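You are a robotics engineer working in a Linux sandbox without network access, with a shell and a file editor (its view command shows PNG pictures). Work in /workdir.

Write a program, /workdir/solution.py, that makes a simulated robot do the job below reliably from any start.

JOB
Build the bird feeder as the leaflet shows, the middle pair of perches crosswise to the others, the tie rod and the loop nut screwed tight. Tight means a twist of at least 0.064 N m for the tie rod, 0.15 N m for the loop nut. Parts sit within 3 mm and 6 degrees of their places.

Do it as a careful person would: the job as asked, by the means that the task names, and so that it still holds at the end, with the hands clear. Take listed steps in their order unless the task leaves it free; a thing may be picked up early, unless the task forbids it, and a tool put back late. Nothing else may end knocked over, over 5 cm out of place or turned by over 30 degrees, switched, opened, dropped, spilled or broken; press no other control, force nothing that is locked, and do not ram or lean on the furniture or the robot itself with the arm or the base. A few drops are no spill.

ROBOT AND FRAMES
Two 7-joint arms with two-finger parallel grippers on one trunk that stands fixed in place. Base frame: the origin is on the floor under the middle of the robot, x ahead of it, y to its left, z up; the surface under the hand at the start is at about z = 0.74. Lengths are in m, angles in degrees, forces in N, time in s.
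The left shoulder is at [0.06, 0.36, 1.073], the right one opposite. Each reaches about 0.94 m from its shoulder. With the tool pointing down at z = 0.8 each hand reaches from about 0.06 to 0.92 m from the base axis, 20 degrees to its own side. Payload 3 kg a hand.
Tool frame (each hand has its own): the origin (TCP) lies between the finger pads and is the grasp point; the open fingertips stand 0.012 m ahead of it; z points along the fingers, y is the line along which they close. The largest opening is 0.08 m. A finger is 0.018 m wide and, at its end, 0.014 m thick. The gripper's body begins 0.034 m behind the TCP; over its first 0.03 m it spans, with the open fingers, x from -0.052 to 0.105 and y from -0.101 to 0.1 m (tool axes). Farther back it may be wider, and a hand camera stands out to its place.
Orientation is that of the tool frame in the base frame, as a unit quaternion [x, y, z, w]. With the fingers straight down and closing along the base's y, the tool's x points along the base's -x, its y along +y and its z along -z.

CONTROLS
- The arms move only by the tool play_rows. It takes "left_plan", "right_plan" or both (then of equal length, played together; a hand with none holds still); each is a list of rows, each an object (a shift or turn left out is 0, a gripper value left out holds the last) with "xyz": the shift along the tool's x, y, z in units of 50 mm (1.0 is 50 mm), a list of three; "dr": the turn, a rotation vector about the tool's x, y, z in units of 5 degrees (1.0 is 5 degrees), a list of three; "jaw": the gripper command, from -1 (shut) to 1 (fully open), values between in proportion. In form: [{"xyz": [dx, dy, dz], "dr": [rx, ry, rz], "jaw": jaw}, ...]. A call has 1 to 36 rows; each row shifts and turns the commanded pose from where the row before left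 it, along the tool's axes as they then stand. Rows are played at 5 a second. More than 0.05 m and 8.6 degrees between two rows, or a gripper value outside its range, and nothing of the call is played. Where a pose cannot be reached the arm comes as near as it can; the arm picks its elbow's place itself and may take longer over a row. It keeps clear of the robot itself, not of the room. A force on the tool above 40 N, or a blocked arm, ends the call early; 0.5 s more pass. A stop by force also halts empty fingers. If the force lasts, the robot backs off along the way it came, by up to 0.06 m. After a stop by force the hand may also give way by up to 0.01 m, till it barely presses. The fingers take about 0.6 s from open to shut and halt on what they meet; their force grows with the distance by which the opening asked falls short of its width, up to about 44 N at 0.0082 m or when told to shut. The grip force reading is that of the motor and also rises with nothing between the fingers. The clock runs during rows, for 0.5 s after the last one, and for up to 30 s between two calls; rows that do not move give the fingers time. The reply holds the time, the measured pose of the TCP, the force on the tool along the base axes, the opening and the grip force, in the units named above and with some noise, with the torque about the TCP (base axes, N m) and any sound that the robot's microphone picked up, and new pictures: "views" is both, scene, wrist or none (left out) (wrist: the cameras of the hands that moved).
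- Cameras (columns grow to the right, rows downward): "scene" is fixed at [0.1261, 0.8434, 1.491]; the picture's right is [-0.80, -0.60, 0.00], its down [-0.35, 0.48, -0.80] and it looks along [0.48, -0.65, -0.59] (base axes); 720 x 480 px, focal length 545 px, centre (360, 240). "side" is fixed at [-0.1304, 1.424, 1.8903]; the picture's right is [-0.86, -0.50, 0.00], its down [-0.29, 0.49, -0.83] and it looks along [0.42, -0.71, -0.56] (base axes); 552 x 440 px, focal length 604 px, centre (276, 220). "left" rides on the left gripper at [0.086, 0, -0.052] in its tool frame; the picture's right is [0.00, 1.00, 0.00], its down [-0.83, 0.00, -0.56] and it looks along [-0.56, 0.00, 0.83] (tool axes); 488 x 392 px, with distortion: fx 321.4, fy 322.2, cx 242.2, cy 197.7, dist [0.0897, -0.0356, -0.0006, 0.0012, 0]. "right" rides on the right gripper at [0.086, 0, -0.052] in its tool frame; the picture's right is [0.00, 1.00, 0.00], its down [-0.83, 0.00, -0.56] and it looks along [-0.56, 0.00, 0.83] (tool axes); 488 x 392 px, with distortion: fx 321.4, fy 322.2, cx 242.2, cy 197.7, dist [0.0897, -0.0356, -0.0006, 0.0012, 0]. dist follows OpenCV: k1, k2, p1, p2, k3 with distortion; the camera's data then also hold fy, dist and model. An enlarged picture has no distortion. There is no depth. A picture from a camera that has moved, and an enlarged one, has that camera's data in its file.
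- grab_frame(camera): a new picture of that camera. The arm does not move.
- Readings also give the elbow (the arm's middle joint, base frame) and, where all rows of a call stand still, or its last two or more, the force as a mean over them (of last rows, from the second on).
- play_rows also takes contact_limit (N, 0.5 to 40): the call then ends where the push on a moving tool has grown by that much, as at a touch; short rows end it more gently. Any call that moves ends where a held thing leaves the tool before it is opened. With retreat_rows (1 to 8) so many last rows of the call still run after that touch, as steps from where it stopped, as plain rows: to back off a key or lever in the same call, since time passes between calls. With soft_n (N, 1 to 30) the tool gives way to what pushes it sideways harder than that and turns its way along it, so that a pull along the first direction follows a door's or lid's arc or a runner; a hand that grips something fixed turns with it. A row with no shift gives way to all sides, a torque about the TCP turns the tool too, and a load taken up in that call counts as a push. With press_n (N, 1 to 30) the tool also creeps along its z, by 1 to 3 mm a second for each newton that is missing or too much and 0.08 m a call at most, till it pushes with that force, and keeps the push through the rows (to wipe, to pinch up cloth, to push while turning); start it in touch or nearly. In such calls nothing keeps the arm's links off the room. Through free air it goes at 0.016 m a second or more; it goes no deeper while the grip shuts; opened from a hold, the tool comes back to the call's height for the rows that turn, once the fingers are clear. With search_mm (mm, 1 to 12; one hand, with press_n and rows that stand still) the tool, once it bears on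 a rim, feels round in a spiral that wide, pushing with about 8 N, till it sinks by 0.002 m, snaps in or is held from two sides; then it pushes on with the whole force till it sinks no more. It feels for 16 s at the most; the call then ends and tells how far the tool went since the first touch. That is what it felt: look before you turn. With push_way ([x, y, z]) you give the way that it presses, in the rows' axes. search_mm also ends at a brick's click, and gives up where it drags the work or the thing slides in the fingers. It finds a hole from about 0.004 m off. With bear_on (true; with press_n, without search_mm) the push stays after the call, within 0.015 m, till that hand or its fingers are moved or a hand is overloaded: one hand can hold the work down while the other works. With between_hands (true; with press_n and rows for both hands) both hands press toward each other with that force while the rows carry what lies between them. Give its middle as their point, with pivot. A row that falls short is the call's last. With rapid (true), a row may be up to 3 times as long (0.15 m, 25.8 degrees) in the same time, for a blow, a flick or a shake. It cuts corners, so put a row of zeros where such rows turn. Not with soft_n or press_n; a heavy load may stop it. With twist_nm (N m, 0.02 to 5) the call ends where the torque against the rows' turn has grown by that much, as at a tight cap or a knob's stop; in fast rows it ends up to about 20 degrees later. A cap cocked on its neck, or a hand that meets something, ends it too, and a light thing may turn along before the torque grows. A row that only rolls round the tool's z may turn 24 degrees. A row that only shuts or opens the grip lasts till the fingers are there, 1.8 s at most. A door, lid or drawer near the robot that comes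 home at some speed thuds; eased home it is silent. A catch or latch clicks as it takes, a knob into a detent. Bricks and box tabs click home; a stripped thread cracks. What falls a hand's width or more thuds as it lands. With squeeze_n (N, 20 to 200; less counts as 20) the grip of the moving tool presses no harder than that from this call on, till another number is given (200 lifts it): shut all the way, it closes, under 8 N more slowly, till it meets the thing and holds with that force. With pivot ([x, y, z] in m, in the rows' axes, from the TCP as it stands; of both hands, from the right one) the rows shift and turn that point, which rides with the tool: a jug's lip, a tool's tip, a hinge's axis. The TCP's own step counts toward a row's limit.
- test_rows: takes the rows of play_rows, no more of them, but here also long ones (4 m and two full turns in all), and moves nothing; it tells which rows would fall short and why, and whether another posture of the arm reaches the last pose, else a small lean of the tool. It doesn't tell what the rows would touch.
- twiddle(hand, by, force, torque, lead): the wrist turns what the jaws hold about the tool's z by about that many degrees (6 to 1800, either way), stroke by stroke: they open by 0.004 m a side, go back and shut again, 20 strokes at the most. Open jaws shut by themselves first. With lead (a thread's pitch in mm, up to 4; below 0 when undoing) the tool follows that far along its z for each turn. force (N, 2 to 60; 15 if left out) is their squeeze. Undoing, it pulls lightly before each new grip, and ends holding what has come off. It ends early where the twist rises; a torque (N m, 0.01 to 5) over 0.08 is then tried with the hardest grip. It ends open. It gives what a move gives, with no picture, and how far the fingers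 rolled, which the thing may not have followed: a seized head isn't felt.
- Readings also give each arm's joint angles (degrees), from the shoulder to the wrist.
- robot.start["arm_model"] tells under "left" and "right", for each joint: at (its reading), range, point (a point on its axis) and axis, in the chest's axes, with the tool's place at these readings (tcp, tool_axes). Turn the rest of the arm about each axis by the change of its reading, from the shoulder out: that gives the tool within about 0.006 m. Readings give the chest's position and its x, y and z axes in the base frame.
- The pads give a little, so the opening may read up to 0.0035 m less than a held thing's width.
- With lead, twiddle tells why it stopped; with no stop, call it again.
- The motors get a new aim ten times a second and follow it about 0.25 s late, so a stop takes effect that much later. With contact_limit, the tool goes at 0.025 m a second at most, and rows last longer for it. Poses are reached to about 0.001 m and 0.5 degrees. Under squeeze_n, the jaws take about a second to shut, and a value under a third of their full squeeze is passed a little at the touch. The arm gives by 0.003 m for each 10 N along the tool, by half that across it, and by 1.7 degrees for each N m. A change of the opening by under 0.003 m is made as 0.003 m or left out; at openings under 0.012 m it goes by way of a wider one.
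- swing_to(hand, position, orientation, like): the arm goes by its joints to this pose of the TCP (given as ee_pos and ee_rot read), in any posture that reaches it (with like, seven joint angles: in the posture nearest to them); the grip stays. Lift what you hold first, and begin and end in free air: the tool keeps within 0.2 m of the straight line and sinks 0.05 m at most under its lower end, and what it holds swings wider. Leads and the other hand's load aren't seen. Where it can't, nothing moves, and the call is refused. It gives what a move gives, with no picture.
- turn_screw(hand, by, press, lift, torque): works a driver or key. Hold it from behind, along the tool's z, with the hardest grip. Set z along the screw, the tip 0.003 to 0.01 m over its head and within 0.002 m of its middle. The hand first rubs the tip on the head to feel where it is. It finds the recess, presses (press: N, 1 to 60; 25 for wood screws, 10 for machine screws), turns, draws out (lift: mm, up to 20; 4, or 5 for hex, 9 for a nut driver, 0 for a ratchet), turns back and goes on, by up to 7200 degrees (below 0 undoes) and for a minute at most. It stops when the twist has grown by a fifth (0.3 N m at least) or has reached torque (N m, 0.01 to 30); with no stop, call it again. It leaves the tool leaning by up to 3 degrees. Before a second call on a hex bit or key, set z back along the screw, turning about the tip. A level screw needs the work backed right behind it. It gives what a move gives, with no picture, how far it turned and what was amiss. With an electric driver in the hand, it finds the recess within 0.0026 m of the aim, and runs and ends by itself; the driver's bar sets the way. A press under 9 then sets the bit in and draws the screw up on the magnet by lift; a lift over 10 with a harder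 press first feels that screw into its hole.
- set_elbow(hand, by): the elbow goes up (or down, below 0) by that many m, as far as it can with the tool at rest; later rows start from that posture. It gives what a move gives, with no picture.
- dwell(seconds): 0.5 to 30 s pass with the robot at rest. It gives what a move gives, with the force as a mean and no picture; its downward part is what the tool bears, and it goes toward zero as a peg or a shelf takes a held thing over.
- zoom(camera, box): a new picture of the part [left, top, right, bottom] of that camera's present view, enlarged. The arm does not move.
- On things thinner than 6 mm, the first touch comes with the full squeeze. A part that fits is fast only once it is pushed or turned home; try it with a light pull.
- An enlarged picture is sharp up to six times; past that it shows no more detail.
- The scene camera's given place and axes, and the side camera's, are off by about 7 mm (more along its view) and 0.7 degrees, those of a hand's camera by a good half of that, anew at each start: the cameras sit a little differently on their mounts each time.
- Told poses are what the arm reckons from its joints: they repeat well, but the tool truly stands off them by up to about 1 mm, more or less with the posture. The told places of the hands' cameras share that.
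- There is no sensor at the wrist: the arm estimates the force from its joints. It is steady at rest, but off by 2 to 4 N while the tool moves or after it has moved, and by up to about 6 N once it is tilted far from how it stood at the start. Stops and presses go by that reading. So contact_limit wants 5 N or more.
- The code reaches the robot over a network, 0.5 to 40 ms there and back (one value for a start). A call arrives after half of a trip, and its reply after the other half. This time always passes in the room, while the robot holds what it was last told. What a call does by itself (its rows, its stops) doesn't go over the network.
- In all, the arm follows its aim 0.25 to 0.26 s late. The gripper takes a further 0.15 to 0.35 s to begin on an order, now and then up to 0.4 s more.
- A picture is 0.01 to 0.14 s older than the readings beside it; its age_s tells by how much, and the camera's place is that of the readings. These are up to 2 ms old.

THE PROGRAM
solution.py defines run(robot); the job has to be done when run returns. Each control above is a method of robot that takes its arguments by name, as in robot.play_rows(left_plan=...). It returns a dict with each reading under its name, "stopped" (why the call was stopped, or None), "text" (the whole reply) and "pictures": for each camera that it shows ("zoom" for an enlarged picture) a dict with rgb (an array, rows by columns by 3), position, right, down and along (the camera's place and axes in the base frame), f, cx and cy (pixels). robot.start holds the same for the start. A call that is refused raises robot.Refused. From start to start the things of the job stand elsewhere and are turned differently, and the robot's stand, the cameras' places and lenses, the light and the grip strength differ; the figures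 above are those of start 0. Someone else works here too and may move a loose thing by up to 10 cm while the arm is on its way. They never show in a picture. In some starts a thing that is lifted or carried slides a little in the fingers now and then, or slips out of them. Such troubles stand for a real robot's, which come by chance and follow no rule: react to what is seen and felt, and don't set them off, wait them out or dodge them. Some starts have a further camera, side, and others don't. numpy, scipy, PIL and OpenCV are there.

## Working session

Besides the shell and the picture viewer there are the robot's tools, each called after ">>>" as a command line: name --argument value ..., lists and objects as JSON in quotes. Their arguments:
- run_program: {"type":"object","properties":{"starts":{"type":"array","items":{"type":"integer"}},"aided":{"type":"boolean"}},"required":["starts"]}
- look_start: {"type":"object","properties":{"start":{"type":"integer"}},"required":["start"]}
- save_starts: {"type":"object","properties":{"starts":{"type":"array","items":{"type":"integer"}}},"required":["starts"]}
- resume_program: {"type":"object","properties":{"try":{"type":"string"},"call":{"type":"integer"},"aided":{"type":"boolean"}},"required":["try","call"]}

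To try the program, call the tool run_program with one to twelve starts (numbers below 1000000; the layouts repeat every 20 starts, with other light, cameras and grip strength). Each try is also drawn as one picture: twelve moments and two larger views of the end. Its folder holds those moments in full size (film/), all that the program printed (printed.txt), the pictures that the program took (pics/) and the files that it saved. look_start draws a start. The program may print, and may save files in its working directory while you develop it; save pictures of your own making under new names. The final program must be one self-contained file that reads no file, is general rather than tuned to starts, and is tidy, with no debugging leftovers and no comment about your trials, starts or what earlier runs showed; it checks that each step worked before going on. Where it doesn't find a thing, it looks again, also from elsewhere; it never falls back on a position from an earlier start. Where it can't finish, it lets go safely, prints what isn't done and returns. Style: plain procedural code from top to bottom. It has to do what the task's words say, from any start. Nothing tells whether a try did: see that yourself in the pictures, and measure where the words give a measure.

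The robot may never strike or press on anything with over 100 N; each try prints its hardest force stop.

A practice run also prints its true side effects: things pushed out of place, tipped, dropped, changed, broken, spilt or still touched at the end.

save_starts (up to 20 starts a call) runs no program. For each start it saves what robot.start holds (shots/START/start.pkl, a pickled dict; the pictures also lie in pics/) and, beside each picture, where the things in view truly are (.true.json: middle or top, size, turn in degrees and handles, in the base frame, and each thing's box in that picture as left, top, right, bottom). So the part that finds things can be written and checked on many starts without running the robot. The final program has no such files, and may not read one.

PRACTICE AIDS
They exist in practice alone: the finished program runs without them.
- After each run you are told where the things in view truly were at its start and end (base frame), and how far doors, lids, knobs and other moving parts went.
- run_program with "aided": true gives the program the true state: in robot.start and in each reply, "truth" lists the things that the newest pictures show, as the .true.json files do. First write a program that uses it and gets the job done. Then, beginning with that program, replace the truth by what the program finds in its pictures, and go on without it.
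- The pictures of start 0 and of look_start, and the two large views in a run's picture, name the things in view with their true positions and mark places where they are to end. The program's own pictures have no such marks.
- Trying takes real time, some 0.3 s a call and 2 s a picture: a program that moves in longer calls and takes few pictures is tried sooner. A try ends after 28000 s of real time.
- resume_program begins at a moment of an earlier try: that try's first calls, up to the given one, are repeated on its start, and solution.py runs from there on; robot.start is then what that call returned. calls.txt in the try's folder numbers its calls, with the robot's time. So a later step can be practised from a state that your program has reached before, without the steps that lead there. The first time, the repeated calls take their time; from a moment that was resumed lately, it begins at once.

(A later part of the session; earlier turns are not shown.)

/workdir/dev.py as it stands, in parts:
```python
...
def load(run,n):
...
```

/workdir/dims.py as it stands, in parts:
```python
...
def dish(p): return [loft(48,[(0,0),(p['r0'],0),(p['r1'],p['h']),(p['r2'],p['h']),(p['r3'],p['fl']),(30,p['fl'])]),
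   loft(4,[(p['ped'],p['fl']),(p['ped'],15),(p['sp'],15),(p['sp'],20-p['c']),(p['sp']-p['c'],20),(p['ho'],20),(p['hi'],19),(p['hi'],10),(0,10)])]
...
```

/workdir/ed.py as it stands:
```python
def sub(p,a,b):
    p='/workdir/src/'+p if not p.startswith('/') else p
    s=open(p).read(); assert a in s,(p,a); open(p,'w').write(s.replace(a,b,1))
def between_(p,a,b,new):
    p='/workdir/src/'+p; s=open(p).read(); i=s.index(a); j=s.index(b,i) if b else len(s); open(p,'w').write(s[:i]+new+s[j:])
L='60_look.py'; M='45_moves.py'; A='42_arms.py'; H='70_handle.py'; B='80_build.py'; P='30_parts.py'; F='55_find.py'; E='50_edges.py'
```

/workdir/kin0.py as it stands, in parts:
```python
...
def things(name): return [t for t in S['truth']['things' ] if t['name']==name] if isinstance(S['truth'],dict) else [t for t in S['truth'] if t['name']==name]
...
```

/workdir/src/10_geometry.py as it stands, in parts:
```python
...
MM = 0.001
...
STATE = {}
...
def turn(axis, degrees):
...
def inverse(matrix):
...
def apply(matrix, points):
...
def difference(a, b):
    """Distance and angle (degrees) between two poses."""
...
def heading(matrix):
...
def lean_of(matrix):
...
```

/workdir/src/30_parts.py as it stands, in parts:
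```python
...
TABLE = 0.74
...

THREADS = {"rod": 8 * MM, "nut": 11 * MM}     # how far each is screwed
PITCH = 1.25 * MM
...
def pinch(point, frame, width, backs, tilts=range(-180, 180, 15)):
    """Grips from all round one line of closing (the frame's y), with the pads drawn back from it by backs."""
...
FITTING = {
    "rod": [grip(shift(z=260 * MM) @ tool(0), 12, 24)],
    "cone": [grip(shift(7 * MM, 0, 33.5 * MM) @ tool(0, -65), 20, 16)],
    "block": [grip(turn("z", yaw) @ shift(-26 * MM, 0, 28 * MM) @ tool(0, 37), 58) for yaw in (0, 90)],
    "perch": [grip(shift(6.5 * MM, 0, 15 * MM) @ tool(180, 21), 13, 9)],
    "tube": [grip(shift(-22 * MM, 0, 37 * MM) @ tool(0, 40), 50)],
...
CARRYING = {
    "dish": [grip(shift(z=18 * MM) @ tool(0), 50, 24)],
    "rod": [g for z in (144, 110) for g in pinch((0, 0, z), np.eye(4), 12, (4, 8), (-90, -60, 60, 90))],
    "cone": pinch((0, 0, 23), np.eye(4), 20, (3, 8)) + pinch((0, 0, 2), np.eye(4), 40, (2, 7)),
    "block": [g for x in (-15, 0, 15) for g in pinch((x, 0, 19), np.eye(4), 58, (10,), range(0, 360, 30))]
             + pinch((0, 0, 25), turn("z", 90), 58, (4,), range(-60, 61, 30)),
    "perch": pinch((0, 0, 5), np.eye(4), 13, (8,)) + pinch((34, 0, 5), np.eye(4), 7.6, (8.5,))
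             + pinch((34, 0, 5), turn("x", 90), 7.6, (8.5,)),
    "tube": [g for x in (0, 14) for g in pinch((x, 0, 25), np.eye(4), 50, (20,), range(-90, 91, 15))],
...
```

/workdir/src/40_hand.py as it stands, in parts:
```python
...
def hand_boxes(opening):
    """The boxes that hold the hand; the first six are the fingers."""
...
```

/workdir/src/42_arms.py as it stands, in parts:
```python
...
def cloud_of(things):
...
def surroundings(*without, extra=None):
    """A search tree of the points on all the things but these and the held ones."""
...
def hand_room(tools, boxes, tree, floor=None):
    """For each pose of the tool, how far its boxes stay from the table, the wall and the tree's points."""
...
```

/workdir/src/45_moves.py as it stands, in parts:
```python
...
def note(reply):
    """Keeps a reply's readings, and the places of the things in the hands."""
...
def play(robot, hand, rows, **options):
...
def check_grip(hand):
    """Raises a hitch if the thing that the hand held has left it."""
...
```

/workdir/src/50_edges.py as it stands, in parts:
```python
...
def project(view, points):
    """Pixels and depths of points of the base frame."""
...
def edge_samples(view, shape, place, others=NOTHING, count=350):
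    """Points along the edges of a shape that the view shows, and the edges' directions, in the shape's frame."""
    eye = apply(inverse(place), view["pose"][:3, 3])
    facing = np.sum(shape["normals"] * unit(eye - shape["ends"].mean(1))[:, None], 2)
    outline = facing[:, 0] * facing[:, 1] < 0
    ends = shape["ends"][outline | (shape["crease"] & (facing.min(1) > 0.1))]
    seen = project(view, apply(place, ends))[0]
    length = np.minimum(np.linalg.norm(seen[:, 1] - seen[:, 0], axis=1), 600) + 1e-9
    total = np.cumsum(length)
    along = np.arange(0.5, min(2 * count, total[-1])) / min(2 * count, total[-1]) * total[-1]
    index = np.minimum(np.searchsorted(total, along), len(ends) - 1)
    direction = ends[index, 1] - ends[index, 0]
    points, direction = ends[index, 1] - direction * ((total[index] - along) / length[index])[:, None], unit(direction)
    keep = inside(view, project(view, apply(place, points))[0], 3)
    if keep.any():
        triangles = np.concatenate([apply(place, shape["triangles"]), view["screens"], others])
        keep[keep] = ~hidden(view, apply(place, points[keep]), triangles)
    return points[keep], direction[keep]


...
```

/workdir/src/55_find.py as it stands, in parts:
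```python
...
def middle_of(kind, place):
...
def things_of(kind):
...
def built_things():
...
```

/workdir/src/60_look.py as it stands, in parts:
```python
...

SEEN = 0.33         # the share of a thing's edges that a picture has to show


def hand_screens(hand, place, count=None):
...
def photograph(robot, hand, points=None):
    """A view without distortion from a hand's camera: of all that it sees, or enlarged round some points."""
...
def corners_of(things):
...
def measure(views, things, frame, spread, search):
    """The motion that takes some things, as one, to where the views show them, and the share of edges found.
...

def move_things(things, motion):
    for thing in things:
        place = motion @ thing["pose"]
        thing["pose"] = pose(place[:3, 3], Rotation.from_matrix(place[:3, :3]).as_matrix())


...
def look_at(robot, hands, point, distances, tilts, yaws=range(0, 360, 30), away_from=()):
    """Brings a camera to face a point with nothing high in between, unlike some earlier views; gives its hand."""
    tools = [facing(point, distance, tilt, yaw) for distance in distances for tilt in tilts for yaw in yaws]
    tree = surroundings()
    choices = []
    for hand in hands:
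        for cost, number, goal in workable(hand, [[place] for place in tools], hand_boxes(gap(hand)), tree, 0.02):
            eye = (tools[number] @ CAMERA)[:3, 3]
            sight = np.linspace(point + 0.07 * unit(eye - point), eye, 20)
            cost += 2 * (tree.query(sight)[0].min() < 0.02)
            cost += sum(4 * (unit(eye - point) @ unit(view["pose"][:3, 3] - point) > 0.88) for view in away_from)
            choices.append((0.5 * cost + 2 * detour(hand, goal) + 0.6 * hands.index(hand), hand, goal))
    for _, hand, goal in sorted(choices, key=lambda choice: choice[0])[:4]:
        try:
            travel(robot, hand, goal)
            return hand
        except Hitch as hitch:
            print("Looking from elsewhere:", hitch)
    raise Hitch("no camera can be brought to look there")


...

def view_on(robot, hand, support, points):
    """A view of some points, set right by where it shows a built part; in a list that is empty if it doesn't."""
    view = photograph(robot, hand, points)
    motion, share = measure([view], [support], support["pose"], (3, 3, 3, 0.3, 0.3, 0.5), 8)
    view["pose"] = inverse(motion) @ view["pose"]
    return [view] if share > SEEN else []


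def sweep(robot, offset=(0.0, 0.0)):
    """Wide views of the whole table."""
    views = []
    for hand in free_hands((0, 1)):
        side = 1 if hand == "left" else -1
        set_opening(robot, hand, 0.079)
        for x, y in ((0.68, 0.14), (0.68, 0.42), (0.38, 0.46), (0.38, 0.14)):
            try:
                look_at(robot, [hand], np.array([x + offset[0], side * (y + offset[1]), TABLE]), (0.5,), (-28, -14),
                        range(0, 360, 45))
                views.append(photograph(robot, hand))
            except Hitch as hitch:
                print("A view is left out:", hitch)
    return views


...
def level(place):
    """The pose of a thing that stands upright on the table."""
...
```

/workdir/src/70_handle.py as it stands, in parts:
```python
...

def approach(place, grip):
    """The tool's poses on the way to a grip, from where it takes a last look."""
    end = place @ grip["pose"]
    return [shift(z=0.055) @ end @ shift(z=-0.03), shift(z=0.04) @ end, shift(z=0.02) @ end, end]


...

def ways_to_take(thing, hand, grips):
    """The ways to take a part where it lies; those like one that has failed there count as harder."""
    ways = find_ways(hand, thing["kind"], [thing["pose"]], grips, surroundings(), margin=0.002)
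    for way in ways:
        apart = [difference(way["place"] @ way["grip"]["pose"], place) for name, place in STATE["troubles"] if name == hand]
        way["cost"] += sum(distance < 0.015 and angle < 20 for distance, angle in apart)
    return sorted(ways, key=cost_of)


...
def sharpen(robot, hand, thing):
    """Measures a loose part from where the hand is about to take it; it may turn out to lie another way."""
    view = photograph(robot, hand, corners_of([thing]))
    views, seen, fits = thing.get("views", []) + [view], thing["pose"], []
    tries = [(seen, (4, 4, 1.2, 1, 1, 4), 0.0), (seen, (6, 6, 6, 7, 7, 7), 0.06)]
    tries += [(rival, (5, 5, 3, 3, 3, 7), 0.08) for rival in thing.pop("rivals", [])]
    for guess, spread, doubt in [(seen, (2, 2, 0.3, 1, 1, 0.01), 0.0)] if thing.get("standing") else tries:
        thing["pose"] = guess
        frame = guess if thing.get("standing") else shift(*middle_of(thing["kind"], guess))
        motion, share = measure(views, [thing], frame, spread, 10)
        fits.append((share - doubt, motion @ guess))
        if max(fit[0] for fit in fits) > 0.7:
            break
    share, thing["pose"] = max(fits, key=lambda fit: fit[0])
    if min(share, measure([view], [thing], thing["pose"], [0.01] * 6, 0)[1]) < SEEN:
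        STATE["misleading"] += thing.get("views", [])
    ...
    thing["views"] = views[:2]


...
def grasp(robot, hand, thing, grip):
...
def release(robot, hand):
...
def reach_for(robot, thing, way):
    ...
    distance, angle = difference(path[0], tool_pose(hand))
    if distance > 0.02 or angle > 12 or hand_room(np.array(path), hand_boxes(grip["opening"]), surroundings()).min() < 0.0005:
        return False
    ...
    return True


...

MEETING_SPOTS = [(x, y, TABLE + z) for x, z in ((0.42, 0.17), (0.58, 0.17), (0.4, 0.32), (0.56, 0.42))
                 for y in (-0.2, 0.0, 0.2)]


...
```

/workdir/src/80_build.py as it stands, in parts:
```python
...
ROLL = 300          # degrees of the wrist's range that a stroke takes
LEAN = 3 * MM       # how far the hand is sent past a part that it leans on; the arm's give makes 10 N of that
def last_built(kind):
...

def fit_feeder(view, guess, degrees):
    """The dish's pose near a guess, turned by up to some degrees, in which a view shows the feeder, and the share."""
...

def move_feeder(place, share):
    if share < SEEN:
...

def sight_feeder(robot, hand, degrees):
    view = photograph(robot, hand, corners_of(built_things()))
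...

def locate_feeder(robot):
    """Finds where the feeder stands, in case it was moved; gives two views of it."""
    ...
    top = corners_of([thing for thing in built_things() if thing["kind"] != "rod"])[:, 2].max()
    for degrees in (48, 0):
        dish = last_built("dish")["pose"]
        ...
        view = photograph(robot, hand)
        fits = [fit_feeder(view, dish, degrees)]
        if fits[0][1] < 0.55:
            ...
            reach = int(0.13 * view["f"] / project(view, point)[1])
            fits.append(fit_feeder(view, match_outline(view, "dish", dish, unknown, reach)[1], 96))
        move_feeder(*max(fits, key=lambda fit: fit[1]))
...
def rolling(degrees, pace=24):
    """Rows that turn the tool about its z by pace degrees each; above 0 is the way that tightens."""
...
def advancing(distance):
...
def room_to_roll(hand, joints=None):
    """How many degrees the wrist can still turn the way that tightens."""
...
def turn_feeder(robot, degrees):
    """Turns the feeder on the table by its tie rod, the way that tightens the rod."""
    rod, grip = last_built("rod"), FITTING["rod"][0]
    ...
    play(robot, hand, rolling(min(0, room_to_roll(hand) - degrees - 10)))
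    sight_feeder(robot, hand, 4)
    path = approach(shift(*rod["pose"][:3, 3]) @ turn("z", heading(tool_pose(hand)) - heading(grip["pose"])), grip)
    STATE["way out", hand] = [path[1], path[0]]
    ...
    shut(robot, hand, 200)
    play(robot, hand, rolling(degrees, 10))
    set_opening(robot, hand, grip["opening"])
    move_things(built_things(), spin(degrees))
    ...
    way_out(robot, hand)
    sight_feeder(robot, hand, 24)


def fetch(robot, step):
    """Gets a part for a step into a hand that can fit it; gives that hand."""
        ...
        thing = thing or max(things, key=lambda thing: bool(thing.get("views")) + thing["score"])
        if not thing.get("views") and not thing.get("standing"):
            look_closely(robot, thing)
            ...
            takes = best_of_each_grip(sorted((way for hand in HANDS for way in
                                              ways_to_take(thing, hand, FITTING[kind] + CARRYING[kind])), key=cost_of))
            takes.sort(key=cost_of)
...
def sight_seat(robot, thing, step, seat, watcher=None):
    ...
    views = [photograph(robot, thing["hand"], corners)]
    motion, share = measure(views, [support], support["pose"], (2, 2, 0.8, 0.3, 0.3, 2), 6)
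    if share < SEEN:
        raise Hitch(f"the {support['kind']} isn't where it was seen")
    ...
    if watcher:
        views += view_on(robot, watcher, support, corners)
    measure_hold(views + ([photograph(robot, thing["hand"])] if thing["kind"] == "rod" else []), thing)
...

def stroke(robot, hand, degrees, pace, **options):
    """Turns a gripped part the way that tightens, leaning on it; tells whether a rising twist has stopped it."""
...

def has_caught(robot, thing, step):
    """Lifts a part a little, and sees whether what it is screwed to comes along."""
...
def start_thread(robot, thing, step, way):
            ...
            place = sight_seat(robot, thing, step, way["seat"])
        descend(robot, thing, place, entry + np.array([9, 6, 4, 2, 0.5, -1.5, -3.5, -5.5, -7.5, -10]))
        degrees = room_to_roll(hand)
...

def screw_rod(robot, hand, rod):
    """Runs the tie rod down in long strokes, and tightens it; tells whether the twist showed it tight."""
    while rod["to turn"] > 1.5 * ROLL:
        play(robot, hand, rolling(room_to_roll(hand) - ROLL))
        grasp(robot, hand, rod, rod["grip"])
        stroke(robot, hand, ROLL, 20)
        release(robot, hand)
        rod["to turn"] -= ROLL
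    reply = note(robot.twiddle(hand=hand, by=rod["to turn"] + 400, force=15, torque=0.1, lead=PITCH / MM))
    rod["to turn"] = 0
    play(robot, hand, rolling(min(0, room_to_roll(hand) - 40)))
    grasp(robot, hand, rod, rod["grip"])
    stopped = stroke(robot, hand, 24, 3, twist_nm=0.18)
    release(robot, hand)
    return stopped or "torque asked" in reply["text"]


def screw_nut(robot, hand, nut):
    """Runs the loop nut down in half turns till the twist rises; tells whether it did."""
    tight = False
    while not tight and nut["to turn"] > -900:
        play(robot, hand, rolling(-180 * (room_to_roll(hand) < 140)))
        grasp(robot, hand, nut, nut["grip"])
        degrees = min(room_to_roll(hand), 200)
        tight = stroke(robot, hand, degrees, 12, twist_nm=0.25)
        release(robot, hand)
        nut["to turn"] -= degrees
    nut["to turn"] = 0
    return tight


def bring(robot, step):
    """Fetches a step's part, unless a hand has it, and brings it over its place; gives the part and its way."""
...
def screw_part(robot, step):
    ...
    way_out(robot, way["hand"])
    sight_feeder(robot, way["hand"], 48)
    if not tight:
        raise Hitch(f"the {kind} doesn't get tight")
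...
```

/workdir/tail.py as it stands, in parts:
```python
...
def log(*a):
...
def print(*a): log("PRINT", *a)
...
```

```bash
cd /workdir && sed -n 60,93p src/42_arms.py && cat > t20.py <<'EOF'
exec(open('dev.py').read())
s,_,_=pickle.load(open('runs/022_start1/cp_h2.pkl','rb')); STATE.clear(); STATE.update({"misleading":[],**s})
for t in STATE['things']: print(t['kind'],middle_of(t['kind'],t['pose']),t.get('built'))
th=[t for t in things_of('perch') if not t.get('built')][0]; rack=things_of('rack')[0]
print('in rack frame',(inverse(rack['pose'])@th['pose'])[:3,3]*1000, heading(th['pose'])-heading(rack['pose']))
res=[]
for i,g in enumerate(FITTING['perch']+CARRYING['perch']):
    path=np.array(approach(th['pose'],g)); b=hand_boxes(g['opening'])
    r=[hand_room(path,b,cKDTree(cloud_of([t]))).min()*1000 for t in (th,rack)]
    res.append((min(r),i,np.round(r,1),g['width'],lean_of(th['pose']@g['pose']@turn('x',180))))
for r in sorted(res,key=lambda r:-r[0])[:10]: print(r)
EOF
python3 t20.py
```

```text
        wanted = error - np.einsum("nji,nj->ni", motion, pull)
        step = pull + (free @ np.linalg.solve(motion.transpose(0, 2, 1) @ free + 1e-4 * np.eye(6), wanted[..., None]))[..., 0]
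        step *= np.minimum(1, 0.5 / np.maximum(np.abs(step).max(1, keepdims=True), 1e-9))
        postures = np.clip(postures + step, *limits.T)
    return postures, reached


def arm_balls(hand, postures):
    """The middles and radii of balls that hold the arm's links."""
    tools, axes, points = chain(hand, postures)
    wrist, across, flange = points[:, 4], axes[:, 5], -tools[:, :3, 2]
    forearm = axes[:, 4] * np.sign(np.sum(axes[:, 4] * (points[:, 3] - wrist), 1, keepdims=True))
    middles = [(points[:, 1] + points[:, 2]) / 2, points[:, 2], points[:, 3], points[:, 6] + 0.06 * flange,
               points[:, 6] + 0.12 * flange, wrist + 0.06 * across, wrist - 0.06 * across,
               wrist + 0.11 * forearm + 0.05 * across, wrist + 0.11 * forearm - 0.05 * across,
               *(wrist + length * forearm for length in (0, 0.2, 0.28, 0.36))]
    return np.stack(middles, 1), np.array([0.08, 0.08, 0.08, 0.05, 0.05] + [0.06] * 5 + [0.07] * 3)


def cloud_of(things):
    return np.concatenate([np.zeros((1, 3))] + [apply(t["pose"], SHAPES[t["kind"]]["cloud"]) for t in things])


def arm_cloud(hand, posture, opening):
    middles, radii = arm_balls(hand, posture[None])
    return np.concatenate([(middles[0, :, None] + radii[:, None, None] * BALL).reshape(-1, 3),
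                           apply(chain(hand, posture[None])[0][0], box_points(hand_boxes(opening)))])


def surroundings(*without, extra=None):
    """A search tree of the points on all the things but these and the held ones."""
    things = [t for t in STATE["things"] if not t.get("hand") and not any(t is other for other in without)]
    return cKDTree(cloud_of(things) if extra is None else np.concatenate([cloud_of(things), extra]))

leaflet [0.8597 0.1193 0.88  ] None
rack [ 0.6148 -0.3737  0.77  ] None
dish [ 0.6142 -0.0472  0.7505] True
tube [0.5151 0.4349 0.7663] None
nut [ 0.4455 -0.4327  0.7481] None
roof [ 0.4282 -0.2997  0.76  ] None
rod [ 0.6141 -0.047   0.8975] True
cone [ 0.6136 -0.0474  0.7759] True
block [ 0.6141 -0.0479  0.7751] True
perch [0.585  0.0058 0.7681] True
perch [ 0.6431 -0.1015  0.7685] True
tube [ 0.6143 -0.0481  0.8145] True
block [ 0.6146 -0.0485  0.8529] True
perch [ 0.5609 -0.0778  0.8459] True
perch [ 0.6686 -0.019   0.8463] True
tube [ 0.6147 -0.0488  0.8923] True
block [ 0.6145 -0.0489  0.93  ] True
perch [ 0.6438 -0.1026  0.9231] True
perch [ 0.6308 -0.4376  0.7599] None
in rack frame [47.6739 -0.9613 21.2908] -271.06878761420285
(np.float64(1.7175877428596713), 61, array([6.9, 1.7]), 0.0076, np.float64(2.125294246171389))
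(np.float64(1.7175877428596695), 85, array([6.9, 1.7]), 0.0076, np.float64(2.125294246171389))
(np.float64(0.4133540141000467), 62, array([6.9, 0.4]), 0.0076, np.float64(12.8769465031706))
(np.float64(0.4133540141000454), 84, array([6.9, 0.4]), 0.0076, np.float64(12.8769465031706))
(np.float64(0.0), 0, array([4., 0.]), 0.013000000000000001, np.float64(23.123533794590045))
(np.float64(0.0), 9, array([0., 0.]), 0.013000000000000001, np.float64(62.123404150570046))
(np.float64(0.0), 10, array([6.5, 0. ]), 0.013000000000000001, np.float64(47.12343272352725))
(np.float64(0.0), 11, array([6.5, 0. ]), 0.013000000000000001, np.float64(32.12348022231704))
(np.float64(0.0), 12, array([6.5, 0. ]), 0.013000000000000001, np.float64(17.12359844322981))
(np.float64(0.0), 13, array([6.5, 0. ]), 0.013000000000000001, np.float64(2.125294246171389))
```

```bash
cd /workdir && cat > t21.py <<'EOF'
exec(open('dev.py').read())
import re
for run in sys.argv[1:]:
  for l in open(f'runs/{run}/log.txt'):
    m=re.match(r'\[\d+s c\d+ v(\d+)\]   (feeder|located) err .* yaw (\S+)/(\S+)',l)
    if not m: continue
    v=load(run,int(m[1])); feeder=built_things(); dish=last_built('dish')['pose']; odd=[t for t in feeder if t['kind'] in('block','perch')]
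    if not odd: continue
    tb=[t for t in v['truth'] if t['name']=='port block' and np.hypot(*(np.array(t['centre'][:2])-dish[:2,3]))<.03]
    if not tb: continue
    tb=min(tb,key=lambda t:t['centre'][2]); b0=min([t for t in feeder if t['kind']=='block'],key=lambda t:t['pose'][2,3])
    fits=[]; t0=time.time()
    for yaw in range(-180,180,8):
        start=dish@turn('z',yaw); move_things(feeder,start@inverse(dish))
        mo,sh=measure([v],feeder,start,(5,5,.5,.1,.1,3),10); move_things(feeder,mo)
        s2=measure([v],odd,start,[0.01]*6,0)[1]
        e=(heading(b0['pose'])-tb['yaw']+90)%180-90
        fits.append((round(sh,2),round(s2,2),round(e),yaw)); move_things(feeder,dish@inverse(mo@start))
    good=[f for f in fits if abs(f[2])<4]; bad=[f for f in fits if abs(f[2])>=6]
    print(run,m[1],m[2],len(feeder),'good',sorted(good)[-1:], sorted([f for f in good if abs(f[3])>100])[-1:],'bad',max(bad),max(bad,key=lambda f:f[1]),f'{time.time()-t0:.1f}s')
EOF
python3 t21.py 022_start10 022_start3 022_start8 2>&1 | cut -c1-200
```

```text
022_start10 43 feeder 4 good [(0.8, 0.74, 0, 4)] [(0.72, 0.6, 0, -180)] bad (0.74, 0.58, 89, 84) (0.73, 0.59, -90, 92) 8.7s
022_start10 44 feeder 4 good [(0.83, 0.8, -1, 12)] [(0.72, 0.59, 0, -164)] bad (0.75, 0.68, 89, 100) (0.75, 0.68, 89, 100) 8.6s
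022_start10 57 feeder 5 good [(0.8, 0.73, 0, 4)] [(0.74, 0.65, 0, -180)] bad (0.71, 0.51, 90, -92) (0.71, 0.51, 90, -92) 9.7s
022_start10 58 feeder 5 good [(0.85, 0.76, -1, 36)] [(0.75, 0.67, -1, -140)] bad (0.74, 0.55, 90, 132) (0.72, 0.58, 89, -52) 10.8s
022_start10 62 located 5 good [(0.71, 0.56, 1, 4)] [(0.67, 0.5, 0, -180)] bad (0.63, 0.43, -88, 92) (0.63, 0.43, -88, 92) 9.0s
022_start10 66 located 5 good [(0.79, 0.68, 0, 4)] [(0.73, 0.58, 0, -180)] bad (0.73, 0.59, -89, -84) (0.71, 0.59, 90, -92) 9.0s
022_start10 68 feeder 5 good [(0.78, 0.7, 1, 4)] [(0.75, 0.64, 0, -180)] bad (0.75, 0.6, -90, 92) (0.73, 0.62, -89, -84) 9.8s
022_start10 69 feeder 5 good [(0.79, 0.75, 1, 12)] [(0.75, 0.63, 0, -172)] bad (0.78, 0.63, -90, 100) (0.74, 0.64, -88, 108) 9.4s
022_start10 104 feeder 9 good [(0.81, 0.77, -1, -4)] [(0.58, 0.53, 0, -180)] bad (0.62, 0.53, 88, 84) (0.62, 0.53, 88, 84) 14.4s
022_start10 105 feeder 9 good [(0.68, 0.65, 0, 60)] [(0.65, 0.48, 0, -124)] bad (0.64, 0.48, 90, -28) (0.64, 0.48, 90, -28) 15.8s
022_start10 117 located 9 good [(0.65, 0.6, 1, 4)] [(0.62, 0.5, 0, -180)] bad (0.55, 0.45, 89, -92) (0.55, 0.45, 89, -92) 14.0s
022_start10 128 located 9 good [(0.68, 0.61, 1, 4)] [(0.6, 0.49, 1, -180)] bad (0.55, 0.38, 6, -172) (0.51, 0.42, 89, -92) 18.8s
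022_start10 133 feeder 9 good [(0.78, 0.74, 0, 4)] [(0.68, 0.53, 0, -180)] bad (0.6, 0.52, 90, -92) (0.6, 0.52, 90, -92) 15.5s
022_start10 134 feeder 9 good [(0.76, 0.71, 1, 116)] [(0.76, 0.71, 1, 116)] bad (0.64, 0.55, -90, 20) (0.64, 0.55, -90, 20) 15.8s
022_start10 151 located 9 good [(0.67, 0.62, 0, -4)] [(0.63, 0.52, 0, -180)] bad (0.55, 0.42, -89, 92) (0.55, 0.42, -89, 92) 15.3s
022_start10 162 located 9 good [(0.68, 0.62, 1, -4)] [(0.66, 0.55, 0, -180)] bad (0.58, 0.47, 90, -92) (0.58, 0.47, 90, -92) 17.4s
022_start10 165 located 9 good [(0.7, 0.64, 0, 4)] [(0.64, 0.56, 0, -180)] bad (0.57, 0.45, -90, -92) (0.57, 0.45, -90, -92) 17.5s
022_start10 168 located 9 good [(0.63, 0.6, 1, 4)] [(0.61, 0.52, 0, -180)] bad (0.56, 0.44, 89, -92) (0.56, 0.44, 89, -92) 18.0s
022_start3 42 feeder 4 good [(0.77, 0.74, 0, 4)] [(0.77, 0.73, 0, -180)] bad (0.74, 0.57, 89, 84) (0.72, 0.6, 90, -92) 6.8s
022_start3 43 feeder 4 good [(0.79, 0.75, 0, 4)] [(0.78, 0.75, 0, -180)] bad (0.75, 0.64, -89, 100) (0.73, 0.65, 90, -92) 6.7s
022_start3 53 feeder 5 good [(0.77, 0.74, 0, -4)] [(0.74, 0.66, 1, -180)] bad (0.67, 0.53, 90, 84) (0.65, 0.56, -89, -84) 9.8s
022_start3 54 feeder 5 good [(0.76, 0.75, 0, 12)] [(0.7, 0.68, 1, -156)] bad (0.68, 0.54, 90, -76) (0.66, 0.57, -90, 108) 8.7s
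022_start3 55 feeder 5 good [(0.77, 0.79, 1, 4)] [(0.72, 0.69, 1, -172)] bad (0.66, 0.55, -90, -92) (0.65, 0.57, -89, -84) 8.7s
022_start3 56 feeder 5 good [(0.77, 0.78, 0, 12)] [(0.73, 0.68, 0, -180)] bad (0.7, 0.6, 90, -84) (0.7, 0.6, 90, -84) 8.4s
022_start3 100 located 10 good [(0.72, 0.64, -1, 172)] [(0.72, 0.64, -1, 172)] bad (0.59, 0.45, -90, 92) (0.56, 0.45, 88, 84) 15.3s
022_start3 119 located 11 good [(0.69, 0.61, -1, 4)] [(0.66, 0.55, -1, -180)] bad (0.56, 0.36, 90, 92) (0.53, 0.4, -7, -12) 15.5s
022_start3 141 feeder 13 good [(0.71, 0.71, 0, -4)] [(0.67, 0.63, 0, -180)] bad (0.56, 0.5, -90, -92) (0.56, 0.5, -90, -92) 17.8s
022_start3 142 feeder 13 good [(0.71, 0.65, 1, 44)] [(0.56, 0.57, 1, -148)] bad (0.54, 0.48, -89, 132) (0.54, 0.48, -89, 132) 18.5s
022_start3 150 located 13 good [(0.68, 0.68, 0, -172)] [(0.68, 0.68, 0, -172)] bad (0.53, 0.46, -89, 100) (0.52, 0.52, 89, 92) 17.8s
022_start3 174 located 15 good [(0.48, 0.46, 0, -4)] [(0.46, 0.49, 0, -180)] bad (0.34, 0.32, -7, -12) (0.34, 0.32, -7, -12) 18.4s
022_start3 205 located 15 good [(0.44, 0.47, 1, -172)] [(0.44, 0.47, 1, -172)] bad (0.3, 0.24, -84, -84) (0.29, 0.3, -89, 92) 18.9s
022_start3 231 located 15 good [(0.4, 0.44, 0, 172)] [(0.4, 0.44, 0, 172)] bad (0.33, 0.25, -6, 164) (0.31, 0.29, 6, -180) 19.7s
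022_start3 257 located 15 good [(0.42, 0.44, 1, 4)] [(0.4, 0.46, 0, -180)] bad (0.33, 0.3, 6, -172) (0.33, 0.3, 6, -172) 19.7s
022_start3 283 located 15 good [(0.43, 0.48, 0, -180)] [(0.43, 0.48, 0, -180)] bad (0.3, 0.26, 87, 84) (0.29, 0.29, 6, -172) 21.0s
022_start3 309 located 15 good [(0.42, 0.49, 0, -180)] [(0.42, 0.49, 0, -180)] bad (0.31, 0.32, -87, 92) (0.31, 0.32, -87, 92) 21.1s
022_start8 52 feeder 5 good [(0.79, 0.78, 0, 4)] [(0.68, 0.61, -1, -180)] bad (0.67, 0.54, 90, -92) (0.63, 0.56, 90, 92) 13.0s
022_start8 53 feeder 5 good [(0.75, 0.74, 1, 12)] [(0.67, 0.59, -1, -172)] bad (0.65, 0.51, -89, 100) (0.65, 0.51, -89, 100) 8.6s
022_start8 156 feeder 16 good [(0.77, 0.45, 0, 164)] [(0.77, 0.45, 0, 164)] bad (0.75, 0.2, -90, -108) (0.22, 0.33, 10, 4) 24.7s
```

```bash
cd /workdir && cat > t22.py <<'EOF'
import re,sys,collections
D=collections.defaultdict(list)
for run in sys.argv[1:]:
    L=open(f'runs/{run}/log.txt').read().split('\n'); st=None
    for i,l in enumerate(L):
        if 'STEP' in l: st=l.split()[-1]
        if '  support ' in l:
            j=i-1
            c=[]
            while 'fit' in L[j] or 'hold' in L[j]:
                c.append(L[j]); j-=1
            c=[x for x in c[::-1] if re.search(r'fit (dish|block|tube) \[',x) and not re.search('fit '+st+' ',x)]
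            if c: D[st].append(float(re.search(r'\] (\d\.\d\d) ',c[0].split('fit')[1])[1]))
for k,v in D.items(): print(k,len(v),sorted(v)[:14], 'median',sorted(v)[len(v)//2])
EOF
python3 t22.py 022_start{1,3,5,8,10}; grep -h -B4 "seated" runs/022_start{1,5,8}/log.txt | grep -E "seated" | cut -c1-120 | awk '{print}' | sed -n 1,48p
```

```text
rod 5 [0.82, 0.85, 0.87, 0.87, 0.88] median 0.87
block 15 [0.69, 0.69, 0.71, 0.73, 0.73, 0.73, 0.74, 0.75, 0.75, 0.77, 0.78, 0.79, 0.79, 0.82] median 0.75
perch 65 [0.39, 0.39, 0.52, 0.57, 0.6, 0.65, 0.65, 0.66, 0.67, 0.68, 0.68, 0.69, 0.7, 0.7] median 0.89
tube 16 [0.75, 0.78, 0.8, 0.82, 0.82, 0.84, 0.85, 0.86, 0.87, 0.87, 0.87, 0.88, 0.88, 0.9] median 0.87
[232s c117 v25]   seated True err [-0.4  0.   1. ] lean 0.1/0 yaw 12.0/166.0
[292s c155 v31]   seated True err [0.3 0.2 1.4] lean 0.3/0 yaw 12.0/75.0
[348s c189 v38]   seated True err [ 0.3 -0.4  0.6] lean 0.3/0 yaw 101.5/101.0
[392s c222 v47]   seated True err [-0.  -0.3 -0.4] lean 5.5/5 yaw -78.5/-78.0
[468s c274 v58]   seated True err [ 0.5 -1.1 -0.5] lean 6.0/5 yaw -60.8/-61.0
[518s c304 v65]   seated True err [0.6 0.3 0.5] lean 0.2/0 yaw -60.7/119.0
[562s c335 v72]   seated True err [ 0.2 -0.5 -0.2] lean 0.3/0 yaw 28.9/29.0
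[607s c369 v81]   seated True err [ 0.2 -1.2  0.1] lean 5.6/5 yaw -151.0/-151.0
[662s c410 v92]   seated True err [0.4 1.2 0. ] lean 5.0/5 yaw 28.9/29.0
[712s c443 v99]   seated True err [-0.4 -0.2  0.4] lean 0.2/0 yaw 29.0/119.0
[750s c473 v106]   seated True err [-0.8 -0.  -0.2] lean 0.2/0 yaw 118.5/-61.0
[808s c514 v118]   seated True err [0.8 0.5 0. ] lean 5.3/5 yaw -61.4/-61.0
[920s c587 v136]   seated True err [-0.8  0.1 -0.4] lean 5.3/5 yaw 118.2/117.0
[966s c619 v143]   seated True err [0.5 0.2 0.5] lean 0.2/0 yaw 116.5/-153.0
[230s c120 v25]   seated True err [-1.6  0.8  0.5] lean 0.0/0 yaw -31.2/59.0
[290s c158 v31]   seated True err [-0.3  0.4  0.7] lean 0.3/0 yaw -31.2/58.0
[343s c192 v38]   seated True err [-0.3 -0.   0.7] lean 0.1/0 yaw 59.2/-121.0
[391s c230 v49]   seated True err [-0.3 -0.5  0.7] lean 6.1/5 yaw -121.1/-121.0
[473s c282 v60]   seated True err [-0.2  0.8  0.6] lean 5.9/5 yaw -60.8/-61.0
[521s c313 v67]   seated True err [0.2 0.6 0.5] lean 0.2/0 yaw -60.8/29.0
[601s c359 v80]   seated True err [-0.1 -1.   0.5] lean 0.2/0 yaw 29.4/29.0
[647s c394 v91]   seated True err [-1.3  0.7  0.7] lean 5.8/5 yaw -150.7/-151.0
[724s c445 v102]   seated True err [-0.5 -1.1  0.7] lean 5.5/5 yaw -60.4/-60.0
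[771s c478 v109]   seated True err [0.1 0.3 0.8] lean 0.1/0 yaw -59.8/-60.0
[812s c509 v116]   seated True err [-0.4 -0.   0.7] lean 0.1/0 yaw 30.3/-150.0
[866s c544 v125]   seated True err [-0.4  0.3  0.7] lean 5.4/5 yaw 30.1/30.0
[954s c601 v137]   seated True err [0.2 0.3 0.7] lean 5.5/5 yaw -150.0/-150.0
[998s c633 v144]   seated True err [0.7 0.2 0.4] lean 0.3/0 yaw 29.8/-150.0
[234s c115 v25]   seated True err [-0.2  0.3  0.1] lean 0.1/0 yaw 85.0/118.0
[296s c153 v31]   seated True err [0.3 0.4 1. ] lean 0.3/0 yaw 85.0/-82.0
[362s c190 v40]   seated True err [ 0.4 -0.   0.2] lean 0.1/0 yaw 84.8/85.0
[418s c230 v50]   seated True err [-0.1 -1.2  0.9] lean 5.8/5 yaw -95.3/-95.0
[495s c278 v58]   seated True err [ 0.  -0.9  0.5] lean 6.6/5 yaw -55.6/-56.0
[548s c313 v66]   seated True err [ 0.1 -0.4  0.5] lean 0.1/0 yaw -55.2/-145.0
[603s c346 v73]   seated True err [-0.3 -0.1 -0.3] lean 0.1/0 yaw 34.7/35.0
[653s c383 v82]   seated True err [-0.2  0.4  0.4] lean 5.5/5 yaw -145.3/-145.0
[703s c418 v91]   seated True err [ 0.  -0.2  0.1] lean 5.6/5 yaw 34.8/35.0
[753s c452 v99]   seated True err [1.  0.1 0.1] lean 0.1/0 yaw 35.0/125.0
[803s c490 v107]   seated True err [-0.4  0.6 -0.4] lean 0.1/0 yaw 124.6/124.0
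[873s c539 v119]   seated True err [ 1.   0.7 -0.2] lean 5.1/5 yaw 124.7/124.0
[955s c594 v131]   seated True err [-0.1  0.7  0.4] lean 6.0/5 yaw -55.4/-56.0
[998s c627 v139]   seated True err [ 0.6  0.2 -0.2] lean 0.1/0 yaw 124.7/-55.0
[1054s c669 v146]   seated True err [ 1.4 -0.3 -0.2] lean 0.1/0 yaw 124.6/124.0
[1222s c770 v157]   seated True no truth
```

```bash
cd /workdir && cat > e30.py <<'EOF'
from ed import *
sub(L,'''def move_things(things, motion):''','''def share_shown(views, things):
    """The share of some things' edges that the views show just where the things are thought to be."""
    return measure(views, things, things[0]["pose"], [0.01] * 6, 0)[1]


def move_things(things, motion):''')
sub(H,'''measure([view], [thing], thing["pose"], [0.01] * 6, 0)[1])''','''share_shown([view], [thing]))''')
between_(L,'def view_on(','def sweep(','''def view_on(robot, hand, support, points):
    """A view of some points, set right by where it shows a built part, if it does."""
    view = photograph(robot, hand, points)
    motion, share = measure([view], [support], support["pose"], (3, 3, 3, 0.3, 0.3, 0.5), 8)
    if share > CLEARLY:
        view["pose"] = inverse(motion) @ view["pose"]
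    return view


''')
sub(L,'''SEEN = 0.33         # the share of a thing's edges that a picture has to show
''','''SEEN = 0.33         # the share of a thing's edges that a picture has to show
CLEARLY = 0.48      # the same for a built part that another one is lined up by
''')
sub(B,'views += view_on(robot, watcher, support, corners)','views.append(view_on(robot, watcher, support, corners))')
sub(B,'''        for hand in hands:
            views += view_on(robot, hand, support, corners_of([thing, support]))
        if views and is_seated''','''        views += [view_on(robot, hand, support, corners_of([thing, support])) for hand in hands]
        if is_seated''')
sub(B,'''(2, 2, 0.8, 0.3, 0.3, 2), 6)
    if share < SEEN:''','''(2, 2, 0.8, 0.3, 0.3, 2), 6)
    if share < CLEARLY:''')
between_(B,'def fit_feeder(','def move_feeder(','''def fit_feeder(view, guess, low, high):
    """The dish's pose near a guess, turned by low to high degrees, in which a view shows the feeder, and the share."""
    feeder, dish, fits = built_things(), last_built("dish")["pose"], []
    telltales = [thing for thing in feeder if thing["kind"] in ("block", "perch")] or feeder
    for yaw in range(-(-low // 8) * 8, high + 1, 8):
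        start = guess @ turn("z", yaw)
        move_things(feeder, start @ inverse(dish))
        motion, share = measure([view], feeder, start, (5, 5, 0.5, 0.1, 0.1, 3), 10)
        move_things(feeder, motion)
        fits.append((level(motion @ start), (share + share_shown([view], telltales)) / 2 - 0.0003 * abs(yaw)))
        move_things(feeder, dish @ inverse(motion @ start))
    return max(fits, key=lambda fit: fit[1])


''')
between_(B,'def sight_feeder(','def locate_feeder(','''def sight_feeder(robot, hand, low=0, high=0):
    view = photograph(robot, hand, corners_of(built_things()))
    move_feeder(*fit_feeder(view, last_built("dish")["pose"], low, high))


''')
sub(B,'fits = [fit_feeder(view, dish, degrees)]','fits = [fit_feeder(view, dish, -degrees, degrees)]')
sub(B,'for degrees in (48, 0):','for degrees in (96, 0):')
sub(B,'unknown, reach)[1], 96))','unknown, reach)[1], -96, 96))')
sub(B,'    sight_feeder(robot, hand, 4)\n','    sight_feeder(robot, hand)\n')
sub(B,'''    play(robot, hand, rolling(degrees, 10))
''','''    play(robot, hand, advancing(-LEAN) + rolling(degrees, 10) + advancing(LEAN))
''')
sub(B,'''    sight_feeder(robot, hand, 24)


def fetch''','''    sight_feeder(robot, hand, -8, degrees)


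def fetch''')
sub(B,'''"""Turns the feeder on the table by its tie rod, the way that tightens the rod."""''','''"""Turns the feeder by its tie rod, the way that tightens the rod, with its weight taken off the table."""''')
sub(B,'''        if not thing.get("views") and not thing.get("standing"):''','''        if not any(map(thing.get, ("views", "standing", "misplaced"))):''')
sub(B,'''ways_to_take(thing, hand, FITTING[kind] + CARRYING[kind])), key=cost_of))''','''ways_to_take(thing, hand, FITTING[kind] + CARRYING[kind], 0.0005)), key=cost_of))''')
sub(H,'def ways_to_take(thing, hand, grips):','def ways_to_take(thing, hand, grips, margin=0.002):')
sub(H,'[thing["pose"]], grips, surroundings(), margin=0.002)','[thing["pose"]], grips, surroundings(), margin=margin)')
sub(H,'surroundings()).min() < 0.0005:','surroundings()).min() < 0.0003:')
between_(B,'def stroke(','def has_caught(','''def stroke(robot, hand, degrees, pace, lean=LEAN, **options):
    """Turns a gripped part the way that tightens, leaning on it; gives the degrees that it has turned by."""
    room = room_to_roll(hand)
    play(robot, hand, advancing(lean + PITCH * degrees / 360))
    if not play(robot, hand, rolling(degrees, pace), **options)["stopped"]:
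        play(robot, hand, advancing(-lean))
    check_grip(hand)
    return room - room_to_roll(hand)


def turns_along(robot, hand, lean):
    """Gives a gripped part a short pull; tells whether its twist has turned the whole feeder on the table."""
    sight_feeder(robot, hand, -96, 88)
    before = last_built("dish")["pose"]
    stroke(robot, hand, 24, 3, lean)
    sight_feeder(robot, hand, -24, 0)
    return difference(before, last_built("dish")["pose"])[1] > 6


''')
between_(B,'def screw_rod(','def bring(','''def screw_rod(robot, hand, rod):
    """Runs the tie rod down in long strokes, and tightens it; tells whether it is tight."""
    while rod["to turn"] > 1.5 * ROLL:
        play(robot, hand, rolling(room_to_roll(hand) - ROLL))
        grasp(robot, hand, rod, rod["grip"])
        rod["to turn"] -= stroke(robot, hand, ROLL, 20)
        release(robot, hand)
    note(robot.twiddle(hand=hand, by=rod["to turn"] + 400, force=15, torque=0.1, lead=PITCH / MM))
    rod["to turn"] = 0
    play(robot, hand, rolling(min(0, room_to_roll(hand) - 60)))
    grasp(robot, hand, rod, rod["grip"])
    stroke(robot, hand, 18, 3, twist_nm=0.18)
    tight = turns_along(robot, hand, 0.0)
    release(robot, hand)
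    return tight


def screw_nut(robot, hand, nut):
    """Runs the loop nut down in half turns, and tightens it; tells whether it is tight."""
    tight = False
    while not tight and nut["to turn"] > -900:
        play(robot, hand, rolling(-180 * (room_to_roll(hand) < 140)))
        grasp(robot, hand, nut, nut["grip"])
        tight = nut["to turn"] < 540 and turns_along(robot, hand, 1.5 * LEAN)
        if not tight:
            nut["to turn"] -= stroke(robot, hand, min(room_to_roll(hand), 200), 12, 1.5 * LEAN, twist_nm=0.28) + 20
        release(robot, hand)
    nut["to turn"] = 0
    return tight


''')
sub(B,'''    sight_feeder(robot, way["hand"], 48)
''','')
sub(P,'"nut": 11 * MM}','"nut": 6 * MM}')
sub(B,'entry + np.array([9, 6, 4, 2, 0.5, -1.5, -3.5, -5.5, -7.5, -10]))','entry + np.array([9, 6, 4, 2, 0.5, -1.5, -3.5]))')
sub(E,'''    seen = project(view, apply(place, ends))[0]
''','''    if not len(ends):
        return np.zeros((2, 0, 3))
    seen = project(view, apply(place, ends))[0]
''')
s=open('src/'+H).read()
c='''MEETING_SPOTS = [(x, y, TABLE + z) for x, z in ((0.42, 0.17), (0.58, 0.17), (0.4, 0.32), (0.56, 0.42))
                 for y in (-0.2, 0.0, 0.2)]
'''
s=s.replace(c+'\n\n','').replace('\ndef approach(','\n'+c+'\n\ndef approach(',1); open('src/'+H,'w').write(s)
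sub(P,'''+ pinch((34, 0, 5), turn("x", 90), 7.6, (8.5,)),''','''+ pinch((34, 0, 5), turn("x", 90), 7.6, (8.5,)) + pinch((22.5, 0, 5), turn("z", 90), 59, (8,)),''')
EOF
python3 e30.py && grep -n "descend" runs/022_start*/log.txt | grep -v True | cut -c1-140; python3 t15.py roof 022_start8 022_start1 022_start3 022_start5 2>&1 | tail -15; cat t15.py | head -40
```

```text
runs/022_start1/log.txt:15:[122s c64 v22]   descend False [-0.4  0.5  9.1] [0.2, 0.2, -0.1]
runs/022_start10/log.txt:16:[131s c69 v22]   descend False [0.5 0.9 8.2] [-0.7, 2.1, 1.1]
runs/022_start3/log.txt:15:[125s c61 v22]   descend False [0.4 0.1 7. ] [-0.8, 1.1, -0.9]
runs/022_start3/log.txt:393:[1031s c627 v148]   descend False [ 1.  -0.   9.9] [-1.0, -0.1, 1.2]
runs/022_start5/log.txt:15:[123s c67 v22]   descend False [-0.2  0.5  7.7] [-1.2, -0.7, 1.5]
runs/022_start8/log.txt:16:[125s c63 v22]   descend False [0.7 0.3 8.9] [0.8, 1.9, -3.3]
runs/022_start8/log.txt:442:[1118s c712 v154]   descend False [0.  0.4 5.8] [1.0, 2.4, 0.9]
21 views 17 poses
share 0.878 z0=6.85±0.31 W=54.98±0.10 z1=6.90±0.30 w=11.33±0.92 z2=26.73±0.48 so=29.00±1.00 r=11.86±0.04 H=40.06±0.29 ri=6.65±0.04
mount changes [[-0.0, 0.0, 0.7], [-0.0, -0.0, 0.5], [0.0, 0.0, 0.0], [0.1, 0.1, 0.1], [0.3, -0.1, 0.6], [0.0, 0.0, 0.0], [-0.1, -0.6, 0.2], [-0.1, 0.3, 0.8]]
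# t15.py kind run.. : fit a part's dimensions to the saved close views
from bundle import *
def arc(r,z,rr,a0,a1,n=4): return [(r-rr+rr*np.cos(a),z+rr*np.sin(a)) for a in np.radians(np.linspace(a0,a1,n+1))]
B={'perch':(lambda hw,hh,rad,br,bz,k0,kr,L,rr,r0,pw,pl:[loft(4,[(0,-pl),(pw,-pl),(pw,0)]),rounded_box(hw,hh,rad),
      loft(20,[(br,hw),(br,k0)]+arc(kr,k0+r0,r0,-60,0,2)+arc(kr,L-rr,rr,0,90)+[(0,L)],shift(z=bz*MM)@turn('y',90))],
      dict(hw=7,hh=10,rad=1,br=3.95,bz=5,k0=46,kr=4.95,L=52,rr=1.6,r0=1.2,pw=4,pl=11)),
 'rod':(lambda r,rt,sh,top,rb:[loft(24,[(0,0),(rb,0),(rb,8),(r,8),(r,sh),(rt,sh),(rt,top),(0,top)])],dict(r=6,rt=4,sh=272,top=288,rb=4)),
 'cone':(lambda ri,R,h1,r,h2,H:[loft(32,[(ri,0),(R,0),(R,h1),(r,h2),(r,H),(ri,H),(ri,0)])],dict(ri=6.5,R=20,h1=3,r=10,h2=17,H=28)),
 'block':(lambda o,H,c,i1,z1,i2,so,si,sh,sx:[loft(4,[(c,0),(o,0),(o,H),(c,H),(i1,H-.8),(i1,z1),(i2,z1),(i2,5),(i1,5),(i1,.8),(c,0)])]+[loft(4,socket(so,si,0,sh,1),shift(s*sx*MM)) for s in(1,-1)],dict(o=29,H=38,c=26.4,i1=25.6,z1=33,i2=22,so=9,si=4.4,sh=12,sx=38)),
 'tube':(lambda i,o,c,H:[loft(4,[(i,0),(o-c,0),(o,c),(o,H-c),(o-c,H),(i,H),(i,0)])],dict(i=22,o=25,c=.8,H=50)),
 'roof':(lambda z0,W,z1,w,z2,so,r,H,ri:[loft(4,[(0,z0),(W,z0),(W,z1),(w,z2),(0,z2)]),loft(4,socket(so,25.6,0,z0,.01)),loft(24,[(r,z2),(r,H),(ri,H),(ri,z2)])],dict(z0=5,W=55,z1=7,w=11,z2=26,so=29,r=10.5,H=40,ri=6.3)),
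 'nut':(lambda R,h,r2,h2,rr,wr,zc:[loft(24,[(0,12),(4,12),(4,.8),(4.8,0),(R,0),(R,h),(r2,h2),(0,h2)]),loft(24,[(rr+wr*np.cos(a),wr*np.sin(a)) for a in np.linspace(0,2*np.pi,13)],shift(z=zc*MM)@turn('x',90))],dict(R=11,h=16,r2=8,h2=18.5,rr=12.5,wr=2.8,zc=30.5))}
kind=sys.argv[1]; build,par=B[kind]; obs=[];mounts={};poses={};pri={}
for run in sys.argv[2:]:
    for f in sorted(glob.glob(f'runs/{run}/v*.pkl')):
        n=int(f[-7:-4])
        if n<19: continue
        v=load(run,n); mounts[run,v['hand']]=STATE['mount',v['hand']]
        for t in things_of(kind):
            px,d=project(v,apply(t['pose'],SHAPES[kind]['cloud'][::5]))
            if inside(v,px).mean()<(0.08 if kind=='rod' else 0.5) or d.min()>0.2: continue
            o=triangles_of(x for x in STATE['things'] if x is not t)
            P,sh=fit_edges([v],SHAPES[kind],t['pose'],(.002,.002,.002,2,2,2),.005,others=o)
            if sh<0.45: continue
            c=[x for x in v['truth'] if NAMES.get(x['name'])==kind]; m=middle_of(kind,P); key=(run,n,id(t)); pr=(.002,.002,.002,2,2,2)
            if c:
                x=min(c,key=lambda x:np.linalg.norm(m-x['centre']))
                if np.linalg.norm(m-x['centre'])>.006: continue
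                P=shift(*(np.array(x['centre'])-m))@P; pr=(.0006,.0006,.0005,.7,.7,1); key=(run,tuple(x['centre']),t.get('hand') and n)
            if key not in poses: poses[key]=P; pri[key]=pr
            obs.append(({**v,'others':o},(run,v['hand']),key))
print(len(obs),'views',len(poses),'poses')
import bundle as bb
shape,x,par=bundle(build,par,obs,mounts,poses,pri,free_mount='tight',reaches=(8,6,4,3,2.5,2,2))
print('mount changes',(x[:,:3]*1000).round(1).tolist())
idx=np.argsort([-o[0]['f']/project(o[0],poses[o[2]][:3,3])[1] for o in obs])[[0,1,len(obs)//4,len(obs)//2]]
mont([draw(obs[i][0],[(shape,poses[obs[i][2]])],1,obs[i][0]['others']) for i in idx],'v/a.png',2,680)
```

```bash
cd /workdir && python3 t15.py tube 022_start8 022_start1 2>&1 | tail -3 | cut -c1-200; python3 t15.py nut 022_start8 2>&1 | tail -3| cut -c1-200
```

```text
77 views 37 poses
share 0.819 i=22.00±0.03 o=25.06±0.03 c=0.49±0.02 H=49.89±0.07
mount changes [[-0.6, -0.5, 0.3], [-0.2, 0.2, 0.2], [0.8, 0.4, 0.3], [-0.1, 0.0, 0.1]]
9 views 9 poses
share 0.773 R=10.69±0.05 h=15.96±0.12 r2=8.59±0.08 h2=18.19±0.14 rr=12.49±0.07 wr=2.82±0.02 zc=30.47±0.20
mount changes [[0.0, 0.1, 0.9], [0.0, 0.0, 1.5]]
```

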